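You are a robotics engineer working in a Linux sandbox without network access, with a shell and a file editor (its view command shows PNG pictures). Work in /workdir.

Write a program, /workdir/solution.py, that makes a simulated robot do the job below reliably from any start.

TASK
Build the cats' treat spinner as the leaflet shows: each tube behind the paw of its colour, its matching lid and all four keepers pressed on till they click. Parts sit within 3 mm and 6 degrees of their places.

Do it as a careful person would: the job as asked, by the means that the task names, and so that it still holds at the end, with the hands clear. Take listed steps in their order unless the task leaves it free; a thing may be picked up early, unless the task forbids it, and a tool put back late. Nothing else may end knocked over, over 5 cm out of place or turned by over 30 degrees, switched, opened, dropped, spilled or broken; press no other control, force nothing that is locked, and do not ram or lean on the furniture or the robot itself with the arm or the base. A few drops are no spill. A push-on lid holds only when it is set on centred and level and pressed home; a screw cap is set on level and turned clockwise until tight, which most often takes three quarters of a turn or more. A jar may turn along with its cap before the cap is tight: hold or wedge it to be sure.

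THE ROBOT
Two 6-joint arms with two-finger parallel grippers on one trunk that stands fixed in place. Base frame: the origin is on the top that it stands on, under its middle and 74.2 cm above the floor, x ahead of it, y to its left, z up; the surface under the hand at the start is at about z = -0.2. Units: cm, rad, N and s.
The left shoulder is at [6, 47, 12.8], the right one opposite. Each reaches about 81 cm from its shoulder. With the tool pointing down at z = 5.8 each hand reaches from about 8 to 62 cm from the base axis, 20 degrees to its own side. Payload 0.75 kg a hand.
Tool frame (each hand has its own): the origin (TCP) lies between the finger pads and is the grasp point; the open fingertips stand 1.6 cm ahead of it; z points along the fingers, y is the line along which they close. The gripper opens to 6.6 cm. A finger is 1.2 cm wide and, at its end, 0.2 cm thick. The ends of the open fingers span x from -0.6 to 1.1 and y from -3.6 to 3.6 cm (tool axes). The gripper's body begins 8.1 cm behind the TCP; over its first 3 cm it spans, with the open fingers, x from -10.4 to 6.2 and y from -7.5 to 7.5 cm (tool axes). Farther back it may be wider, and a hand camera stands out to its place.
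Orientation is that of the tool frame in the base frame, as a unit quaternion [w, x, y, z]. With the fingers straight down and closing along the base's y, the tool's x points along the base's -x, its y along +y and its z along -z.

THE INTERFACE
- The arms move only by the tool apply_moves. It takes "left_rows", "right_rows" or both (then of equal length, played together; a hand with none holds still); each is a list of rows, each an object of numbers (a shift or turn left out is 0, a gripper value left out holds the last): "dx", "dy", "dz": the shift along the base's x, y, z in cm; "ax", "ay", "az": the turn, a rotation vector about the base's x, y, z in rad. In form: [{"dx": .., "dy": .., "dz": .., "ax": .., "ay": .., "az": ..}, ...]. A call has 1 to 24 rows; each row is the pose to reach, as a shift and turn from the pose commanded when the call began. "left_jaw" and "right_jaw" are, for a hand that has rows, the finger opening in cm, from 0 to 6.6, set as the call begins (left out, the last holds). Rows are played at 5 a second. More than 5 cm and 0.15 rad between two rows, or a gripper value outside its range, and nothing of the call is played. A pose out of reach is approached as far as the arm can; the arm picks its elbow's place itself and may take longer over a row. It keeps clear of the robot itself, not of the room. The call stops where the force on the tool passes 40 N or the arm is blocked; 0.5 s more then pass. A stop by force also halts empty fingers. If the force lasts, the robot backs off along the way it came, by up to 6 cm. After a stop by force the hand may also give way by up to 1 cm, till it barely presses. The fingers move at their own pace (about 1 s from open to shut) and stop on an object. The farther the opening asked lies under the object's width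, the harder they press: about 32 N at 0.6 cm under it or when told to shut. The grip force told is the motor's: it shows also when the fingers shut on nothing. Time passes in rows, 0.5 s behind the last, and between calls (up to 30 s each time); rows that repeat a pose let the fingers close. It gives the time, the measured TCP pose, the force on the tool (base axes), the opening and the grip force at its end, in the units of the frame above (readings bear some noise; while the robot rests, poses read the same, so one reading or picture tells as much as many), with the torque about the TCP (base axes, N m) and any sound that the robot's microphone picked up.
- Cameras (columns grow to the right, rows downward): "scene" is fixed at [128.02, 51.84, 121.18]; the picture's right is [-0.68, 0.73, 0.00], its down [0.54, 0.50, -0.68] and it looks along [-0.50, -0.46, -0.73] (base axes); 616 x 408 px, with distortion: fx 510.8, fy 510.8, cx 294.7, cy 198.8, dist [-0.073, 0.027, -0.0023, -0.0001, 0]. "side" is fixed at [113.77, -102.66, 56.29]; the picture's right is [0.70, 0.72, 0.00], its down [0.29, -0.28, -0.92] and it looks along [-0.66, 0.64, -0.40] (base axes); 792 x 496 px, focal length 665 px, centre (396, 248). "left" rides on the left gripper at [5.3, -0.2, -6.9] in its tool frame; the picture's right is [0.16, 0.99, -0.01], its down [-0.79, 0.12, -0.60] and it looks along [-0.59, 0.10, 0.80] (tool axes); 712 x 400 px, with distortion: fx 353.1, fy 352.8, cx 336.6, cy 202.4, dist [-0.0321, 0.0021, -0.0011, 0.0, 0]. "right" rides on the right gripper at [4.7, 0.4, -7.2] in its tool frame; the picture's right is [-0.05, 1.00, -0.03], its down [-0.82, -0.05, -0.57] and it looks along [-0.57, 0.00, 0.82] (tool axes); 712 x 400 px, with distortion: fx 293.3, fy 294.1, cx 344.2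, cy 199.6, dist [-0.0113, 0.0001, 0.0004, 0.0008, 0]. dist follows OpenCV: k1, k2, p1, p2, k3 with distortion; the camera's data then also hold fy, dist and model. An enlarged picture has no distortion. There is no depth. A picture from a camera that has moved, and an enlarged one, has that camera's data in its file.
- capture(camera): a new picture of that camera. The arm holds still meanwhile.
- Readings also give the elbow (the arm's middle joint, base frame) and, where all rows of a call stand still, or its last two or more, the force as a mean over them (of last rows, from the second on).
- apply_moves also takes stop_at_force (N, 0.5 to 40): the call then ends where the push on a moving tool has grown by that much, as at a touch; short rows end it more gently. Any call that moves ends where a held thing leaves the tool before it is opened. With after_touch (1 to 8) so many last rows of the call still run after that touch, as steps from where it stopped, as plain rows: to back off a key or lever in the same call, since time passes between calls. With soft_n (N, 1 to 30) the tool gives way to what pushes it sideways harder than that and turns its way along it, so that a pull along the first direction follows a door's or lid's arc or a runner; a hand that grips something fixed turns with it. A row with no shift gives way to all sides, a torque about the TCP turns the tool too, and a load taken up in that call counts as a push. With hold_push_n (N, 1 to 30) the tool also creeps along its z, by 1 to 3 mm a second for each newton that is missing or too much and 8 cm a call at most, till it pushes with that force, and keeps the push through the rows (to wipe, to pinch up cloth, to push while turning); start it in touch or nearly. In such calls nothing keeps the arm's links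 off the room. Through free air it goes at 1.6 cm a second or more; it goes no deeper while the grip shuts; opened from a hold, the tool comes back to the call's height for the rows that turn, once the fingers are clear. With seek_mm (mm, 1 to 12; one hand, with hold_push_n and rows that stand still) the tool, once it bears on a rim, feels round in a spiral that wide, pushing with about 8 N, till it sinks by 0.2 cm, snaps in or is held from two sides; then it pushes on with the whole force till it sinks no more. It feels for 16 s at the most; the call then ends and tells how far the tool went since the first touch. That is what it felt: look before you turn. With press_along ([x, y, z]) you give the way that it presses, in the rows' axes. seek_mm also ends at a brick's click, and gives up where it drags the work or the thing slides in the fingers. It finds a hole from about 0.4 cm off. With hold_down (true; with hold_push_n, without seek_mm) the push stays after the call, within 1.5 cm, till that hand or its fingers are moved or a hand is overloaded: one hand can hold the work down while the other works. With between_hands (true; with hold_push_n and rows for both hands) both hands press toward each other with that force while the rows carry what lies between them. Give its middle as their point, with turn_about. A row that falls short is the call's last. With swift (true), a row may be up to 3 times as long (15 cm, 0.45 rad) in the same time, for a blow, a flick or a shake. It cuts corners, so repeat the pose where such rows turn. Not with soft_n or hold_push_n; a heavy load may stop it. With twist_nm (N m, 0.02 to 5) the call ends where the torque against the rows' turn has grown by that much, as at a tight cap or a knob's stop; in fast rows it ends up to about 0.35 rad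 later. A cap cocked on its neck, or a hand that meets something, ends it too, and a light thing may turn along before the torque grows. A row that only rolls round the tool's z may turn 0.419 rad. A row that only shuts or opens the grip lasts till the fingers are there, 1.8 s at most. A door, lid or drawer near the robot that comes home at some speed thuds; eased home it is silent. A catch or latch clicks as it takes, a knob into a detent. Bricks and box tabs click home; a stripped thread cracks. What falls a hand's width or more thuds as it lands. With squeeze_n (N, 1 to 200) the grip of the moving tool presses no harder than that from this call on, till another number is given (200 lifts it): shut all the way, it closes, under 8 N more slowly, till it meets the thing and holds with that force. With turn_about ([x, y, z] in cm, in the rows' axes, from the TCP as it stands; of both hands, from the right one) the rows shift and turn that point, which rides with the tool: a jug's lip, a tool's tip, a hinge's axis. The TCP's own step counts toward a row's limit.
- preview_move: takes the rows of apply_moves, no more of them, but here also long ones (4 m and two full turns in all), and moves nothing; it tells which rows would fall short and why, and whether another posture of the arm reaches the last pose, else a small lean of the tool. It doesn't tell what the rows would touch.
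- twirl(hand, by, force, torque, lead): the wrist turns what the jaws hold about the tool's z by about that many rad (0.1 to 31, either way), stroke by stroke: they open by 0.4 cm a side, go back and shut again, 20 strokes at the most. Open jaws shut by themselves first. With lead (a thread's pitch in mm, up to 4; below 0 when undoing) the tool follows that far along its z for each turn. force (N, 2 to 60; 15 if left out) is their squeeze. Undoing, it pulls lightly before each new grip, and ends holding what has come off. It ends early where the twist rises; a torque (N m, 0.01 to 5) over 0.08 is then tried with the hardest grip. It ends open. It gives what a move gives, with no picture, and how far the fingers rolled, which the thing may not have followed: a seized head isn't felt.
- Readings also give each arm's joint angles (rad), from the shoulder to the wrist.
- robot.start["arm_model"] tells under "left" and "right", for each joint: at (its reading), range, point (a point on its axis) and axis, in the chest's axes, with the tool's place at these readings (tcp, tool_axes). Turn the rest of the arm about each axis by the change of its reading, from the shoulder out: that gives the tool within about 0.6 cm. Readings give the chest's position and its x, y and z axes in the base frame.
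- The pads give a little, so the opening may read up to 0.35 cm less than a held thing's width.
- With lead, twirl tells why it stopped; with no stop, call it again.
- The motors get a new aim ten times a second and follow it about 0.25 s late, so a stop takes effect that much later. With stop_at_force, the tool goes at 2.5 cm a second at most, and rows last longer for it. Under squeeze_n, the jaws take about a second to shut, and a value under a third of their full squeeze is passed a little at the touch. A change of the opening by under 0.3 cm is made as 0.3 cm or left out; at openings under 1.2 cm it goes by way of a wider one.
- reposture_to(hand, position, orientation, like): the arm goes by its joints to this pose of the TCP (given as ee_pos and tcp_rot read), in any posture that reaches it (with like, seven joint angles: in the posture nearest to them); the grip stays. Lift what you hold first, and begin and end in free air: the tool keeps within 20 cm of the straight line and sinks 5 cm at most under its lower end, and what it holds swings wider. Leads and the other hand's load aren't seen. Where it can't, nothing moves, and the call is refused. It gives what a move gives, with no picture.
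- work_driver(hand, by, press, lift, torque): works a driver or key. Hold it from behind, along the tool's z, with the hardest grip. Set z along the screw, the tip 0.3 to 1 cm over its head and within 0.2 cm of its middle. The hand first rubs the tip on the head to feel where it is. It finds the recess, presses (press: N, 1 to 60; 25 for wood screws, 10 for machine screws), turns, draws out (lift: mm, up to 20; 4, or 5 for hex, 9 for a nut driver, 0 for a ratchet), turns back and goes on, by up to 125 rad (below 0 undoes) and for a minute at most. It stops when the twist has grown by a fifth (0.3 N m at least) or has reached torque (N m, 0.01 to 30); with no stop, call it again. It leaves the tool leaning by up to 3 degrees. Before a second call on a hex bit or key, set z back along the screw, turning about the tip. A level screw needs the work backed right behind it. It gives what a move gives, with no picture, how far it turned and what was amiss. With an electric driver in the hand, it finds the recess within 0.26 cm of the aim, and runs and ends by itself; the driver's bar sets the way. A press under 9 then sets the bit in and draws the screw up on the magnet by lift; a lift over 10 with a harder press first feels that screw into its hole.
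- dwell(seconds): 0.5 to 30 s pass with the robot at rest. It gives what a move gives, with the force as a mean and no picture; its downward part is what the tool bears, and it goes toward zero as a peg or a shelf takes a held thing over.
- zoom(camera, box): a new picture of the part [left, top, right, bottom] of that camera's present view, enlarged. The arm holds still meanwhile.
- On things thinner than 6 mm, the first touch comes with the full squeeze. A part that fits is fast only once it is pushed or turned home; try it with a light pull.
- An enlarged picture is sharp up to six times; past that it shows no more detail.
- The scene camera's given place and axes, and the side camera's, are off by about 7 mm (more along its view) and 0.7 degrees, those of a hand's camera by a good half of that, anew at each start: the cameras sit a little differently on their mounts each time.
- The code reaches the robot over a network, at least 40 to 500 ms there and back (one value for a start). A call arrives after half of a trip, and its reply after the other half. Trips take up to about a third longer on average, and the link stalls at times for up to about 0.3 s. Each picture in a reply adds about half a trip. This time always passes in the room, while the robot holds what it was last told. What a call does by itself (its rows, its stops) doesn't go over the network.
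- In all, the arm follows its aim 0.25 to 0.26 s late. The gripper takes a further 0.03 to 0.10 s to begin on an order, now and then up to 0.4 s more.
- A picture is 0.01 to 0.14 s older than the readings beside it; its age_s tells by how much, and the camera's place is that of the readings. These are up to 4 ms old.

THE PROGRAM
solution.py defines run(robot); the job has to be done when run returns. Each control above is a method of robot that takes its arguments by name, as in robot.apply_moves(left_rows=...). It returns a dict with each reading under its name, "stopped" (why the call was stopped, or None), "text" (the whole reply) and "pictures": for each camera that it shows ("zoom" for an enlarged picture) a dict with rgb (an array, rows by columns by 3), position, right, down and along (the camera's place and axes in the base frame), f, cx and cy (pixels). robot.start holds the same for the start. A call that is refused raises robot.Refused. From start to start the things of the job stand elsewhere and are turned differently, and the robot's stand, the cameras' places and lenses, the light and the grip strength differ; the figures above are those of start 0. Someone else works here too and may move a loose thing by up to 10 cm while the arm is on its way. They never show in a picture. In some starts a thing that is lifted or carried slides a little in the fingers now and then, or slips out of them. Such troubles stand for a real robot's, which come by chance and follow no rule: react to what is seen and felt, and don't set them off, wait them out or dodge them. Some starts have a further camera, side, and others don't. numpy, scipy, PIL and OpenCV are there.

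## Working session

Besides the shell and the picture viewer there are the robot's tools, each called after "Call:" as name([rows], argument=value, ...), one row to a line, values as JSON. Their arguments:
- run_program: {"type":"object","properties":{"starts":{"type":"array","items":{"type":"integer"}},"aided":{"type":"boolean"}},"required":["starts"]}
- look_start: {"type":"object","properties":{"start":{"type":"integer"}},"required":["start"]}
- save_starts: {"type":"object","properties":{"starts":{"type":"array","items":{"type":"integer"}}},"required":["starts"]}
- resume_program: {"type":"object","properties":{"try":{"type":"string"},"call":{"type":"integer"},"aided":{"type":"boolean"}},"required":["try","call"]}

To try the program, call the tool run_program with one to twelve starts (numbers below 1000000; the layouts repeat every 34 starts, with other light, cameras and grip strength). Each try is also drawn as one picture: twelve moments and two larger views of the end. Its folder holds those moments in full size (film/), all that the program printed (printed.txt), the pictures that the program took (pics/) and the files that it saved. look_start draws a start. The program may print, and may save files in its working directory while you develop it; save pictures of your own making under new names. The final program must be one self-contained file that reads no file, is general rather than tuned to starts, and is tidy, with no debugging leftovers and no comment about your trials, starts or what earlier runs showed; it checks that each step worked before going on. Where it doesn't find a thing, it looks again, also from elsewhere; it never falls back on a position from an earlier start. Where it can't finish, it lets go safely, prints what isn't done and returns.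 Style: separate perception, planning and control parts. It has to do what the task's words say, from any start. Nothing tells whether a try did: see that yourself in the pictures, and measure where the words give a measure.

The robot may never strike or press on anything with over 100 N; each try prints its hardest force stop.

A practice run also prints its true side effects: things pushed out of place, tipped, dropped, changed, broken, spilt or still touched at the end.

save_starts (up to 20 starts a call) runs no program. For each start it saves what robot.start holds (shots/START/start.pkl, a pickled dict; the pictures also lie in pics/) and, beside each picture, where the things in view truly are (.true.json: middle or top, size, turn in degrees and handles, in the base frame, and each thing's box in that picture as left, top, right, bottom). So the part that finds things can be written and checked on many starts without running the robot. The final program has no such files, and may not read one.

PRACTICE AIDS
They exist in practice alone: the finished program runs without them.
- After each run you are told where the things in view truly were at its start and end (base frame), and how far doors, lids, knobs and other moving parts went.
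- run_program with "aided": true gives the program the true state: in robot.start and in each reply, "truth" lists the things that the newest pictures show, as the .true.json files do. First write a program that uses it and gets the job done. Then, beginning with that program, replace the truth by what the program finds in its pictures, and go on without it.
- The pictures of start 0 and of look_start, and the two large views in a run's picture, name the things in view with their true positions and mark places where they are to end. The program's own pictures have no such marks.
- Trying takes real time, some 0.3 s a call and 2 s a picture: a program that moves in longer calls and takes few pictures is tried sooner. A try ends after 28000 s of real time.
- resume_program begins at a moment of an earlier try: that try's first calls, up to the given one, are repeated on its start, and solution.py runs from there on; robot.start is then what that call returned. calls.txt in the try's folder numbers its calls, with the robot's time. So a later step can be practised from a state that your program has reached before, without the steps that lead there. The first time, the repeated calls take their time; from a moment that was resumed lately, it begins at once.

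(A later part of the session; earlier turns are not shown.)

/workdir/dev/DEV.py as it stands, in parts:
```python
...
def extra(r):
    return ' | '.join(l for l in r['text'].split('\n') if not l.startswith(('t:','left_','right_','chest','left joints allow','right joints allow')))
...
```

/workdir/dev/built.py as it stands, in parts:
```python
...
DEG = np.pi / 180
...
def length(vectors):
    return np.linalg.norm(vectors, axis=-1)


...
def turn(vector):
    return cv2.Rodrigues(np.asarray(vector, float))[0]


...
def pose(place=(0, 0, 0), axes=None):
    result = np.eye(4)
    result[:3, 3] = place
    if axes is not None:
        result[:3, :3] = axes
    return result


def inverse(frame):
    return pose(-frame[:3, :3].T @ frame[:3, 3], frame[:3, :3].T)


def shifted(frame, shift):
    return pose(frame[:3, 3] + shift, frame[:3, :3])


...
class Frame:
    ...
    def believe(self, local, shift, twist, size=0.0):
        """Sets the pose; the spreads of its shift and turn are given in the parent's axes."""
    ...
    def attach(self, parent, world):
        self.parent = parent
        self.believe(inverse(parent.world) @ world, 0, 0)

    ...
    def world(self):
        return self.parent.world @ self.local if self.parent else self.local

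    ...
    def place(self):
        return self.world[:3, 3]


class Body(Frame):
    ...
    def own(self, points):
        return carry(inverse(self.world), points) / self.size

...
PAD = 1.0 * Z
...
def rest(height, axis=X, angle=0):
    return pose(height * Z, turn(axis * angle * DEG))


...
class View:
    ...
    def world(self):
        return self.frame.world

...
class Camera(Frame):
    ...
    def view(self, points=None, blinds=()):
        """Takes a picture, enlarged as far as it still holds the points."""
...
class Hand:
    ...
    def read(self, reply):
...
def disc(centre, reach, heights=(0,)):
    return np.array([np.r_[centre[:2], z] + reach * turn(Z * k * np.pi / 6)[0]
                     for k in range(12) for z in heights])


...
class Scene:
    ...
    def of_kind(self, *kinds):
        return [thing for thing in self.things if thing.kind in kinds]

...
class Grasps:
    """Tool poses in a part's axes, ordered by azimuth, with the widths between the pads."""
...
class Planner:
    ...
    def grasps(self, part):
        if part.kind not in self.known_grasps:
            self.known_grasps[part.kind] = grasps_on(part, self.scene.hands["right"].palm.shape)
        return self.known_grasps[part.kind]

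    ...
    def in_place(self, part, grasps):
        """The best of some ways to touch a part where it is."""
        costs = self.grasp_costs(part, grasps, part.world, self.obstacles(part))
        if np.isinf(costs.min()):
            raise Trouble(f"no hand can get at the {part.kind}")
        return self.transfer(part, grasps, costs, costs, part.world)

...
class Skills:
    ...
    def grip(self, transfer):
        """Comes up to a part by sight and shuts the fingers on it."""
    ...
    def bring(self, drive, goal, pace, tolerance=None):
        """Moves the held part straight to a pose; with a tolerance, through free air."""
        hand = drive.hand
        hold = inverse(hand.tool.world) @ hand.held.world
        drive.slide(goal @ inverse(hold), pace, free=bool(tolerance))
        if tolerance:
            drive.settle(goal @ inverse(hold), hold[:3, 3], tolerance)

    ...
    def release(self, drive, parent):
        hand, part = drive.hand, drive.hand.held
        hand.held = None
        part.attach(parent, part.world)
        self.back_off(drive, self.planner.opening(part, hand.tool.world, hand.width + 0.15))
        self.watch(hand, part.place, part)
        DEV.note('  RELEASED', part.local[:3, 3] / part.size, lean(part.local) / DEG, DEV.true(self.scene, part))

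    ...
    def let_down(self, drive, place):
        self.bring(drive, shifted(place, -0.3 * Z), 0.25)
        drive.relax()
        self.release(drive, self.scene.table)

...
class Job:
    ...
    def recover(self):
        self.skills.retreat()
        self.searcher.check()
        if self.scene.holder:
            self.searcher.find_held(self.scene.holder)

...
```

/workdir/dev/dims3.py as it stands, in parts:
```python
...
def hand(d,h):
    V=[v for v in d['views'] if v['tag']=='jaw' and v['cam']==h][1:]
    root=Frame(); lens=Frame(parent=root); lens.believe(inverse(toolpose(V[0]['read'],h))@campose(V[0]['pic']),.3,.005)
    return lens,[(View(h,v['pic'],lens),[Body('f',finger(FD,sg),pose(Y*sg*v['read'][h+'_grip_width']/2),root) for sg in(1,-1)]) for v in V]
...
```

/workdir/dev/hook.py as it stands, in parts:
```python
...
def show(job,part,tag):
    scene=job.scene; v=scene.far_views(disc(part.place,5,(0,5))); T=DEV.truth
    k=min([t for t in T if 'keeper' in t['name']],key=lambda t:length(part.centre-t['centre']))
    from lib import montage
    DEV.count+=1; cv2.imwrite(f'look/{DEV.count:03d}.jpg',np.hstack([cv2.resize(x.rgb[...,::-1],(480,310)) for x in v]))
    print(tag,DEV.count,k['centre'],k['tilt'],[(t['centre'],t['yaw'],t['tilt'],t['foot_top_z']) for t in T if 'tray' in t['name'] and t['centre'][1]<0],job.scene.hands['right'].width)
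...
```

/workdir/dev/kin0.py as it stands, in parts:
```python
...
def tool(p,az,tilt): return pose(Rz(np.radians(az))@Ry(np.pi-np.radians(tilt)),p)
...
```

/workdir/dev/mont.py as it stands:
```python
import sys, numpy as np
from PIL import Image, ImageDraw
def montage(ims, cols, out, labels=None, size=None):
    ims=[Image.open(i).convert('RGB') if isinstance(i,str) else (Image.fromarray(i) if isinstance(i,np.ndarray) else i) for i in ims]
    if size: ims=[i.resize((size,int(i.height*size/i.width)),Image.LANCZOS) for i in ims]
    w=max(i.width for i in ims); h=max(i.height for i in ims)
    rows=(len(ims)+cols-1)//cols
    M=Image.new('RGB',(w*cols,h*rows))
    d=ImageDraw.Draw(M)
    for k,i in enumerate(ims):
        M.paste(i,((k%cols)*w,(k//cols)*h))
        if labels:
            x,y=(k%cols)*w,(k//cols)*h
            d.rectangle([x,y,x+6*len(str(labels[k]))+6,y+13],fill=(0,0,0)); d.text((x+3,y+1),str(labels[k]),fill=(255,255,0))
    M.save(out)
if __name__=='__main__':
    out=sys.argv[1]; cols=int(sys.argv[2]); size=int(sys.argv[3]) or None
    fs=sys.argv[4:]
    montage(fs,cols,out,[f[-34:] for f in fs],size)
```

```bash
cd /workdir; python3 dev/mont.py view/a.jpg 2 800 runs/039_start3454/look/0{79,82,88,90}.jpg
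```

```text
(no output)
```

View /workdir/view/a.jpg

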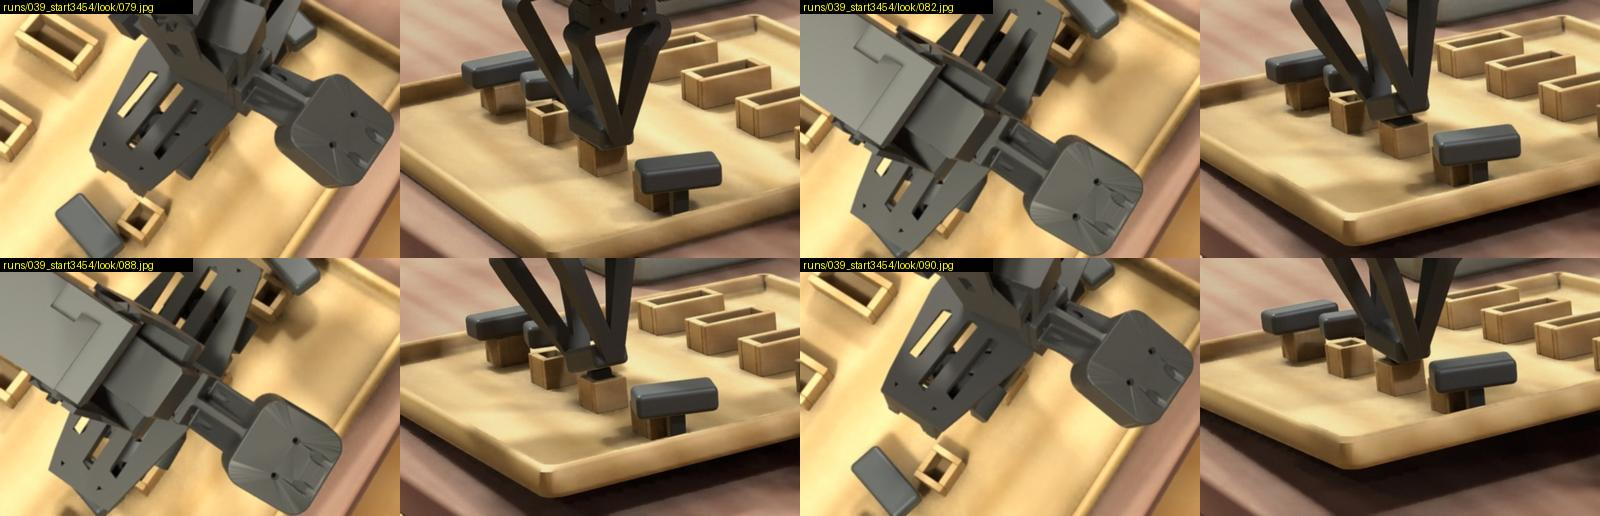

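```bash
cd /workdir/dev; tail -3 ../runs/039_start3433/calls.txt | cut -c1-300; cat >> hook.py <<'E'
def rock(job):
    sk,scene=job.skills,job.scene; tray=scene.trays['right']; DEV.quiet=True; DEV.record=lambda *a:0
    K=[k for k in scene.of_kind('keeper') if abs(k.world[:3,0]@tray.world[:3,0])>.95]
    for part,across in zip(K,(0,1)):
      try:
        g=job.planner.grasps(part); g=Grasps(g.tools,g.widths,g.costs+9*((g.widths<3)!=across))
        tr=job.planner.in_place(part,g); drive=sk.grip(tr); hand=drive.hand; place=hand.tool.world@inverse(tr.grasp)
        hand.grip.believe(pose(PAD),0,0); part.attach(hand.grip,place); hand.held=part
        print('EXP',tray.own(part.place),np.arccos(-tr.grasp[2,2])/DEG); show(job,part,'grip')
        at=lambda a,h: shifted(place@pose(-np.sign(a)*.9*Y)@rest(0,X,a)@pose(np.sign(a)*.9*Y),h*Z)
        for a in (30,-30,42,-42,52,-52):
            for s in (.5,1): sk.bring(drive,at(a*s,.1),1)
            show(job,part,a)
            sk.bring(drive,at(0,.9),1); show(job,part,0)
        sk.bring(drive,at(0,2.5),1); show(job,part,'up')
        sk.let_down(drive,shifted(place,-2*X+.3*Z))
      except Trouble as e:
        print('T',e,DEV.extra(drive.reply)); show(job,part,'T'); sk.release(drive,scene.table) 
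      job.recover()
E
sed -i 's/x.rgb\[...,::-1\],(480/x.rgb[...,::-1].astype("uint8"),(480/' hook.py; ./mk 039_start3433 380 rock
```

```text
465 505.9 s zoom
466 506.0 s zoom
467 506.1 s zoom
```

Call:
resume_program(try="039_start3433", call=380, aided=true)

```text
start 3433: the program ran to its end; ended at 495 s after 70 calls; force stops 0; side effects: none; picture: runs/040_start3433/film.png
truly, at the start (base frame, cm): spinner board middle [46.8, 2.7, 0.6], turned 3.0 degrees; slotted upright middle [43.7, -41.8, 6.5], turned 81.0 degrees; slotted upright middle [45.7, -32.8, 6.5], turned -98.0 degrees; slotted upright middle [45.4, -28.5, 6.5], turned -97.0 degrees; slotted upright middle [46.2, -21.8, 6.5], turned -97.0 degrees; treat tube middle [42.8, 20.6, 5.0], turned 5.0 degrees; treat tube middle [42.5, 35.5, 5.0], turned -64.0 degrees; treat tube middle [46.7, 28.0, 5.0], turned -40.0 degrees; black keeper middle [55.7, -43.3, 1.3], turned -7.0 degrees; black keeper middle [56.5, -36.6, 1.3], turned -7.0 degrees; black keeper middle [58.9, -27.9, 1.3], turned 100.0 degrees; black keeper middle [58.1, -23.3, 1.3], turned 83.0 degrees; tube lid middle [54.0, 27.0, 0.4], turned -157.0 degrees; tube lid middle [53.1, 36.7, 0.4], turned -28.0 degrees; tube lid middle [56.4, 19.1, 0.4], turned 68.0 degrees; green shorts middle [29.4, -64.8, 2.8], its own corners (two of the hem, then the upper outer ends) [[25.7, -69.9, -0.3], [36.6, -67.3, -0.3], [38.4, -69.5, 2.2], [25.7, -73.8, -0.1]], the middle of its top edge [38.0, -65.2, 4.1], 19% lying open
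truly, at the end (base frame, cm): spinner board middle [44.8, -5.1, 0.6], turned -3.0 degrees; slotted upright middle [48.5, -5.3, 6.8], turned -2.0 degrees; slotted upright middle [41.1, -5.0, 6.8], turned 177.0 degrees; slotted upright middle [33.8, -4.7, 6.8], turned 177.0 degrees; slotted upright middle [55.8, -5.6, 6.8], turned -3.0 degrees; treat tube middle [37.4, -4.9, 9.5], turned -3.0 degrees; treat tube middle [44.8, -5.2, 9.5], turned -3.0 degrees; treat tube middle [52.1, -5.5, 9.5], turned -2.0 degrees; black keeper middle [55.4, -43.8, 1.5], turned -8.0 degrees; black keeper middle [50.4, -32.7, 1.2], turned 99.0 degrees; black keeper middle [61.0, -47.6, 1.2], turned -101.0 degrees; black keeper middle [58.0, -23.7, 1.3], turned 80.0 degrees; tube lid middle [54.0, 27.0, 0.4], turned -157.0 degrees; tube lid middle [53.1, 36.7, 0.4], turned -28.0 degrees; tube lid middle [56.4, 19.1, 0.4], turned 68.0 degrees; treat spinner tray middle [50.5, -32.8, 0.4], turned 82.0 degrees
```

```bash
cd /workdir; cat runs/040*/log.txt | tr -d ',' | cut -c1-300
```

```text
EXP [ 5.79 -3.64  1.99] 0.0
grip 3 [56.5 -36.6 1.3] 0 [([50.6 -32.5 0.4] 83.0 0 [-0.8 1.6])] 4.29
30 4 [56.5 -36.2 2.1] 13 [([50.7 -32.3 0.9] 83.0 2 [-0.8 2.6])] 4.33
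0 5 [56.4 -36.6 2.8] 8 [([50.6 -32.4 2.0] 83.0 6 [-0.8 4.8])] 4.21
-30 6 [56.4 -37.6 3.7] 30 [([50.7 -33.0 3.2] 82.0 11 [-0.8 7.1])] 4.1
0 7 [56.4 -36.9 3.1] 1 [([50.6 -32.9 1.6] 83.0 4 [-0.8 3.9])] 4.13
42 8 [56.7 -36.0 3.3] 39 [([50.8 -32.5 1.7] 84.0 5 [-0.8 4.1])] 4.13
0 9 [56.4 -36.9 3.0] 1 [([50.6 -32.6 1.5] 83.0 4 [-0.8 3.8])] 4.13
-42 10 [56.6 -38.8 5.5] 42 [([51.2 -33.7 5.2] 80.0 19 [-0.8 11.2])] 4.1
0 11 [56.4 -36.8 3.0] 1 [([50.6 -32.7 1.0] 82.0 2 [-0.8 2.8])] 4.13
52 12 [56.8 -35.4 3.7] 48 [([50.8 -32.3 1.8] 84.0 5 [-0.8 4.4])] 4.1
0 13 [56.4 -36.8 2.8] 1 [([50.6 -32.6 0.6] 83.0 1 [-0.8 2.0])] 4.13
-52 14 [57.0 -39.2 6.7] 53 [([51.7 -33.7 6.2] 80.0 23 [-0.8 13.3])] 4.1
0 15 [56.3 -36.7 3.1] 1 [([50.6 -32.7 0.6] 82.0 1 [-0.8 2.1])] 4.13
up 16 [56.4 -36.7 5.3] 1 [([50.5 -32.8 0.4] 82.0 0 [-0.8 1.6])] 4.17
T the keeper is not seen where it should be 
T 18 [50.4 -32.7 1.2] 180 [([50.5 -32.8 0.4] 82.0 0 [-0.8 1.6])] 6.08
Traceback (most recent call last):
  File "/workdir/dev/built.py" line 2310 in watch
    scene.look(hand disc(place 15) if thing is scene.board else disc(place 8 (0 16)) loose)
    ~~~~~~~~~~^^^^^^^^^^^^^^^^^^^^^^^^^^^^^^^^^^^^^^^^^^^^^^^^^^^^^^^^^^^^^^^^^^^^^^^^^^^^^^^^^^^
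  File "/workdir/dev/built.py" line 1197 in look
    raise Trouble(f"the {body.kind} is not seen where it should be")
built.Trouble: the keeper is not seen where it should be

During handling of the above exception another exception occurred:

Traceback (most recent call last):
  File "/workdir/dev/hook.py" line 54 in rock
    print('T'eDEV.extra(drive.reply)); show(jobpart'T'); sk.release(drivescene.table)
                                                             ~~~~~~~~~~^^^^^^^^^^^^^^^^^^^
  File "/workdir/dev/built.py" line 2401 in release
    part.attach(parent part.world)
    ^^^^^^^^^^^
AttributeError: 'NoneType' object has no attribute 'attach'
```

```bash
cd /workdir/dev; cat >> hook.py <<'E'
def show(job,part,tag):
    scene=job.scene; v=scene.cameras[-1].view(disc(part.place,5,(0,5))); T=DEV.truth
    k=min([t for t in T if 'keeper' in t['name']],key=lambda t:length(part.centre-t['centre'])); t=[t for t in T if 'tray' in t['name'] and t['centre'][1]<0][0]
    global Z0
    if tag=='grip': Z0=k['centre'][2],t['centre'][2]
    print(f"[{tag}: k{k['tilt']} t{t['tilt']} up{k['centre'][2]-Z0[0]:.1f} x{k['centre'][2]-Z0[0]-1.41*(t['centre'][2]-Z0[1]):.1f}]",end=' ')
A=[(0,12*(-1)**k,.8+.1*k) for k in range(10)]
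C=[(20,0,.5),(-20,0,.7),(30,0,.9),(-30,0,1.1),(38,0,1.3),(-38,0,1.4),(0,0,1.5),(0,20,1.6),(0,-20,1.7),(0,20,1.8),(0,-20,1.9)]
PAT=[A,C]
def rock(job):
    sk,scene=job.skills,job.scene; tray=scene.trays['right']; DEV.quiet=True; DEV.record=lambda *a:0
    K=[k for k in scene.of_kind('keeper') if abs(k.world[:3,0]@tray.world[:3,0])>.95]
    for part,pat in zip(K,PAT):
      try:
        g=job.planner.grasps(part); g=Grasps(g.tools,g.widths,g.costs+9*(g.widths<3))
        tr=job.planner.in_place(part,g); drive=sk.grip(tr); hand=drive.hand; place=hand.tool.world@inverse(tr.grasp)
        hand.grip.believe(pose(PAD),0,0); part.attach(hand.grip,place); hand.held=part
        print('\nEXP',tray.own(part.place),place[:3,0],hand.joints); show(job,part,'grip')
        for a,b,h in pat+[(0,0,2.6)]:
            sk.bring(drive,shifted(place@pose(-1.2*Z,turn(np.array([a,b,0])*DEG))@pose(1.2*Z),h*Z),1); show(job,part,f'{a:.0f} {b:.0f}')
        sk.bring(drive,shifted(place,-5*X+2.6*Z),1); sk.let_down(drive,shifted(place,-5*X+.3*Z))
      except Trouble as e:
        print('T',e,DEV.extra(drive.reply))
        if scene.holder: return
      job.recover()
E

```

```text
(no output)
```

Call:
resume_program(try="039_start3433", call=380, aided=true)

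```text
start 3433: the program ran to its end; ended at 502 s after 70 calls; force stops 0; side effects: none; picture: runs/041_start3433/film.png
truly, at the start (base frame, cm): spinner board middle [46.8, 2.7, 0.6], turned 3.0 degrees; slotted upright middle [43.7, -41.8, 6.5], turned 81.0 degrees; slotted upright middle [45.7, -32.8, 6.5], turned -98.0 degrees; slotted upright middle [45.4, -28.5, 6.5], turned -97.0 degrees; slotted upright middle [46.2, -21.8, 6.5], turned -97.0 degrees; treat tube middle [42.8, 20.6, 5.0], turned 5.0 degrees; treat tube middle [42.5, 35.5, 5.0], turned -64.0 degrees; treat tube middle [46.7, 28.0, 5.0], turned -40.0 degrees; black keeper middle [55.7, -43.3, 1.3], turned -7.0 degrees; black keeper middle [56.5, -36.6, 1.3], turned -7.0 degrees; black keeper middle [58.9, -27.9, 1.3], turned 100.0 degrees; black keeper middle [58.1, -23.3, 1.3], turned 83.0 degrees; tube lid middle [54.0, 27.0, 0.4], turned -157.0 degrees; tube lid middle [53.1, 36.7, 0.4], turned -28.0 degrees; tube lid middle [56.4, 19.1, 0.4], turned 68.0 degrees; green shorts middle [29.4, -64.8, 2.8], its own corners (two of the hem, then the upper outer ends) [[25.7, -69.9, -0.3], [36.6, -67.3, -0.3], [38.4, -69.5, 2.2], [25.7, -73.8, -0.1]], the middle of its top edge [38.0, -65.2, 4.1], 19% lying open
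truly, at the end (base frame, cm): spinner board middle [44.8, -5.1, 0.6], turned -3.0 degrees; slotted upright middle [48.5, -5.3, 6.8], turned -2.0 degrees; slotted upright middle [41.1, -5.0, 6.8], turned 177.0 degrees; slotted upright middle [33.8, -4.7, 6.8], turned 177.0 degrees; slotted upright middle [55.8, -5.6, 6.8], turned -3.0 degrees; treat tube middle [37.4, -4.9, 9.5], turned -3.0 degrees; treat tube middle [44.8, -5.2, 9.5], turned -3.0 degrees; treat tube middle [52.1, -5.5, 9.5], turned -2.0 degrees; black keeper middle [50.4, -43.5, 1.3], turned -8.0 degrees; black keeper middle [51.3, -36.8, 1.5], turned -8.0 degrees; black keeper middle [53.9, -28.1, 1.3], turned 99.0 degrees; black keeper middle [53.2, -23.6, 1.3], turned 82.0 degrees; tube lid middle [54.0, 27.0, 0.4], turned -157.0 degrees; tube lid middle [53.1, 36.7, 0.4], turned -28.0 degrees; tube lid middle [56.4, 19.1, 0.4], turned 68.0 degrees; green shorts middle [29.4, -64.8, 2.8], its own corners (two of the hem, then the upper outer ends) [[25.7, -69.9, -0.3], [36.6, -67.3, -0.3], [38.4, -69.5, 2.2], [25.7, -73.8, -0.1]], the middle of its top edge [38.0, -65.2, 4.1], 19% lying open
```

```bash
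cd /workdir; cat runs/041*/log.txt | cut -c1-600
```

```text
EXP [ 5.88 -3.67  1.89] [-0.99  0.13  0.04] [0.2  0.69 1.19 0.01 1.29 0.39]
[grip: k0 t0 up0.0 x0.0] [0 12: k1 t1 up0.4 x-0.0] [0 -12: k0 t1 up0.3 x0.0] [0 12: k1 t1 up0.5 x0.1] [0 -12: k1 t1 up0.5 x0.1] [0 12: k1 t1 up0.5 x0.1] [0 -12: k1 t1 up0.5 x0.1] [0 12: k2 t1 up0.7 x0.1] [0 -12: k1 t1 up0.6 x0.2] [0 12: k2 t2 up0.8 x0.2] [0 -12: k1 t2 up0.7 x0.1] [0 0: k5 t4 up1.8 x0.2] T the keeper is not seen where it should be 
```

```bash
cd /workdir/dev; python3 - <<'E'
s=open('hook.py').read()
i=s.rindex('PAT=[A,C]')
s=s[:i]+s[i:].replace('PAT=[A,C]','A=[(0,12*(-1)**k,.6+.1*k) for k in range(12)]\nPAT=[A,C]').replace('9*(g.widths<3)','9*(g.widths>3)')
open('hook.py','w').write(s)
E

```

```text
(no output)
```

Call:
resume_program(try="039_start3433", call=380, aided=true)

```text
start 3433: the program ran to its end; ended at 454 s after 21 calls; force stops 0; side effects: none; picture: runs/042_start3433/film.png
truly, at the start (base frame, cm): spinner board middle [46.8, 2.7, 0.6], turned 3.0 degrees; slotted upright middle [43.7, -41.8, 6.5], turned 81.0 degrees; slotted upright middle [45.7, -32.8, 6.5], turned -98.0 degrees; slotted upright middle [45.4, -28.5, 6.5], turned -97.0 degrees; slotted upright middle [46.2, -21.8, 6.5], turned -97.0 degrees; treat tube middle [42.8, 20.6, 5.0], turned 5.0 degrees; treat tube middle [42.5, 35.5, 5.0], turned -64.0 degrees; treat tube middle [46.7, 28.0, 5.0], turned -40.0 degrees; black keeper middle [55.7, -43.3, 1.3], turned -7.0 degrees; black keeper middle [56.5, -36.6, 1.3], turned -7.0 degrees; black keeper middle [58.9, -27.9, 1.3], turned 100.0 degrees; black keeper middle [58.1, -23.3, 1.3], turned 83.0 degrees; tube lid middle [54.0, 27.0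, 0.4], turned -157.0 degrees; tube lid middle [53.1, 36.7, 0.4], turned -28.0 degrees; tube lid middle [56.4, 19.1, 0.4], turned 68.0 degrees; green shorts middle [29.4, -64.8, 2.8], its own corners (two of the hem, then the upper outer ends) [[25.7, -69.9, -0.3], [36.6, -67.3, -0.3], [38.4, -69.5, 2.2], [25.7, -73.8, -0.1]], the middle of its top edge [38.0, -65.2, 4.1], 19% lying open
truly, at the end (base frame, cm): spinner board middle [44.8, -5.1, 0.6], turned -3.0 degrees; slotted upright middle [48.5, -5.3, 6.8], turned -2.0 degrees; slotted upright middle [41.1, -5.0, 6.8], turned 177.0 degrees; slotted upright middle [33.8, -4.7, 6.8], turned 177.0 degrees; slotted upright middle [55.8, -5.6, 6.8], turned -3.0 degrees; treat tube middle [37.4, -4.9, 9.5], turned -3.0 degrees; treat tube middle [44.8, -5.2, 9.5], turned -3.0 degrees; treat tube middle [52.1, -5.5, 9.5], turned -2.0 degrees; black keeper middle [56.4, -43.5, 1.3], turned -7.0 degrees; black keeper middle [57.2, -36.9, 1.4], turned -7.0 degrees; black keeper middle [61.5, -27.9, 1.0], turned 100.0 degrees; black keeper middle [58.7, -23.5, 1.3], turned 83.0 degrees; tube lid middle [54.0, 27.0, 0.4], turned -157.0 degrees; tube lid middle [53.1, 36.7, 0.4], turned -28.0 degrees; tube lid middle [56.4, 19.1, 0.4], turned 68.0 degrees; treat spinner tray middle [51.3, -32.8, 0.4], turned 83.0 degrees
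```

```bash
cd /workdir; cat runs/042*/log.txt | cut -c1-600
```

```text
EXP [ 5.84 -3.8   1.98] [-0.99  0.12  0.05] [ 0.21  0.69  1.18  0.    1.31 -1.18]
[grip: k0 t0 up0.0 x0.0] [0 12: k1 t1 up0.3 x0.0] [0 -12: k0 t0 up0.1 x0.1] T the keeper has slipped out of the fingers stopped in row 8 (right hand): the held thing left the tool; the commanded pose is now the measured one
```

```bash
cd /workdir/dev; python3 - <<'E'
s=open('hook.py').read()
i=s.rindex('PAT=[A,C]')
s=s[:i]+s[i:].replace('PAT=[A,C]','''H=lambda a: 1.75-(.75*np.cos(a*DEG)-.43)/np.sin(a*DEG)
A=[(a*(-1)**k,0,H(a)) for k,a in enumerate((18,22,26,30,34,38,42,45,48,48,50,50))]
C=[(a*(-1)**k,0,H(a)+.4) for k,a in enumerate((18,26,33,40,40,44,44,44,44))]
PAT=[A,C]''').replace('9*(g.widths>3)','9*(g.widths<3)').replace('1.2*Z','1.4*Z').replace('(0,0,2.6)','(0,0,2),(0,0,3)').replace('-5*X','-3.5*X')
open('hook.py','w').write(s)
E

```

```text
(no output)
```

Call:
resume_program(try="039_start3433", call=380, aided=true)

```text
start 3433: the program ran to its end; ended at 581 s after 124 calls; force stops 0; side effects: none; picture: runs/043_start3433/film.png
truly, at the start (base frame, cm): spinner board middle [46.8, 2.7, 0.6], turned 3.0 degrees; slotted upright middle [43.7, -41.8, 6.5], turned 81.0 degrees; slotted upright middle [45.7, -32.8, 6.5], turned -98.0 degrees; slotted upright middle [45.4, -28.5, 6.5], turned -97.0 degrees; slotted upright middle [46.2, -21.8, 6.5], turned -97.0 degrees; treat tube middle [42.8, 20.6, 5.0], turned 5.0 degrees; treat tube middle [42.5, 35.5, 5.0], turned -64.0 degrees; treat tube middle [46.7, 28.0, 5.0], turned -40.0 degrees; black keeper middle [55.7, -43.3, 1.3], turned -7.0 degrees; black keeper middle [56.5, -36.6, 1.3], turned -7.0 degrees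; black keeper middle [58.9, -27.9, 1.3], turned 100.0 degrees; black keeper middle [58.1, -23.3, 1.3], turned 83.0 degrees; tube lid middle [54.0, 27.0, 0.4], turned -157.0 degrees; tube lid middle [53.1, 36.7, 0.4], turned -28.0 degrees; tube lid middle [56.4, 19.1, 0.4], turned 68.0 degrees; green shorts middle [29.4, -64.8, 2.8], its own corners (two of the hem, then the upper outer ends) [[25.7, -69.9, -0.3], [36.6, -67.3, -0.3], [38.4, -69.5, 2.2], [25.7, -73.8, -0.1]], the middle of its top edge [38.0, -65.2, 4.1], 19% lying open
truly, at the end (base frame, cm): spinner board middle [44.8, -5.1, 0.6], turned -3.0 degrees; slotted upright middle [48.5, -5.3, 6.8], turned -2.0 degrees; slotted upright middle [41.1, -5.0, 6.8], turned 177.0 degrees; slotted upright middle [33.8, -4.7, 6.8], turned 177.0 degrees; slotted upright middle [55.8, -5.6, 6.8], turned -3.0 degrees; treat tube middle [37.4, -4.9, 9.5], turned -3.0 degrees; treat tube middle [44.8, -5.2, 9.5], turned -3.0 degrees; treat tube middle [52.1, -5.5, 9.5], turned -2.0 degrees; black keeper middle [51.6, -44.0, 2.6], turned -9.0 degrees; black keeper middle [47.7, -45.2, 1.0], turned -9.0 degrees; black keeper middle [56.0, -46.1, 1.2], turned -59.0 degrees; black keeper middle [54.7, -24.2, 1.3], turned 81.0 degrees; tube lid middle [54.0, 27.0, 0.4], turned -157.0 degrees; tube lid middle [53.1, 36.7, 0.4], turned -28.0 degrees; tube lid middle [56.4, 19.1, 0.4], turned 68.0 degrees; green shorts middle [29.4, -64.8, 2.8], its own corners (two of the hem, then the upper outer ends) [[25.7, -69.9, -0.3], [36.6, -67.3, -0.3], [38.4, -69.5, 2.2], [25.7, -73.8, -0.1]], the middle of its top edge [38.0, -65.2, 4.1], 19% lying open
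```

```bash
cd /workdir; cat runs/043*/log.txt | cut -c1-600
```

```text
EXP [ 5.86 -3.66  1.87] [-0.99  0.13  0.04] [0.2  0.69 1.18 0.01 1.29 0.39]
[grip: k0 t0 up0.0 x0.0] [18 0: k10 t3 up1.1 x-0.0] [-22 0: k17 t6 up1.3 x-0.8] [26 0: k21 t4 up1.5 x0.1] [-30 0: k27 t7 up1.8 x-0.9] [34 0: k30 t3 up1.3 x0.3] [-38 0: k35 t12 up2.9 x-1.6] [42 0: k42 t1 up1.0 x0.4] [-45 0: k41 t15 up3.7 x-1.7] [48 0: k49 t2 up1.4 x0.7] [-48 0: k44 t13 up3.7 x-1.2] [50 0: k53 t1 up1.4 x1.1] [-50 0: k46 t13 up3.7 x-1.0] [0 0: k4 t0 up2.1 x2.1] [0 0: k4 t0 up3.2 x3.2] 
EXP [  6.   -10.18   2.25] [-0.99  0.15 -0.01] [ 0.11  0.6   1.34 -0.12  1.21  0.37]
[grip: k6 t0 up0.0 x0.0] [18 0: k15 t3 up1.5 x0.2] [-26 0: k18 t11 up1.0 x-3.1] [33 0: k24 t4 up2.0 x0.4] [-40 0: k38 t19 up2.1 x-5.2] [40 0: k31 t4 up2.0 x0.4] [-44 0: k48 t17 up2.0 x-4.6] [44 0: k37 t4 up2.3 x0.7] [-44 0: k47 t4 up2.1 x0.1] [44 0: k38 t3 up1.9 x0.9] [0 0: k4 t3 up2.3 x1.2] [0 0: k5 t5 up3.4 x1.4] 
```

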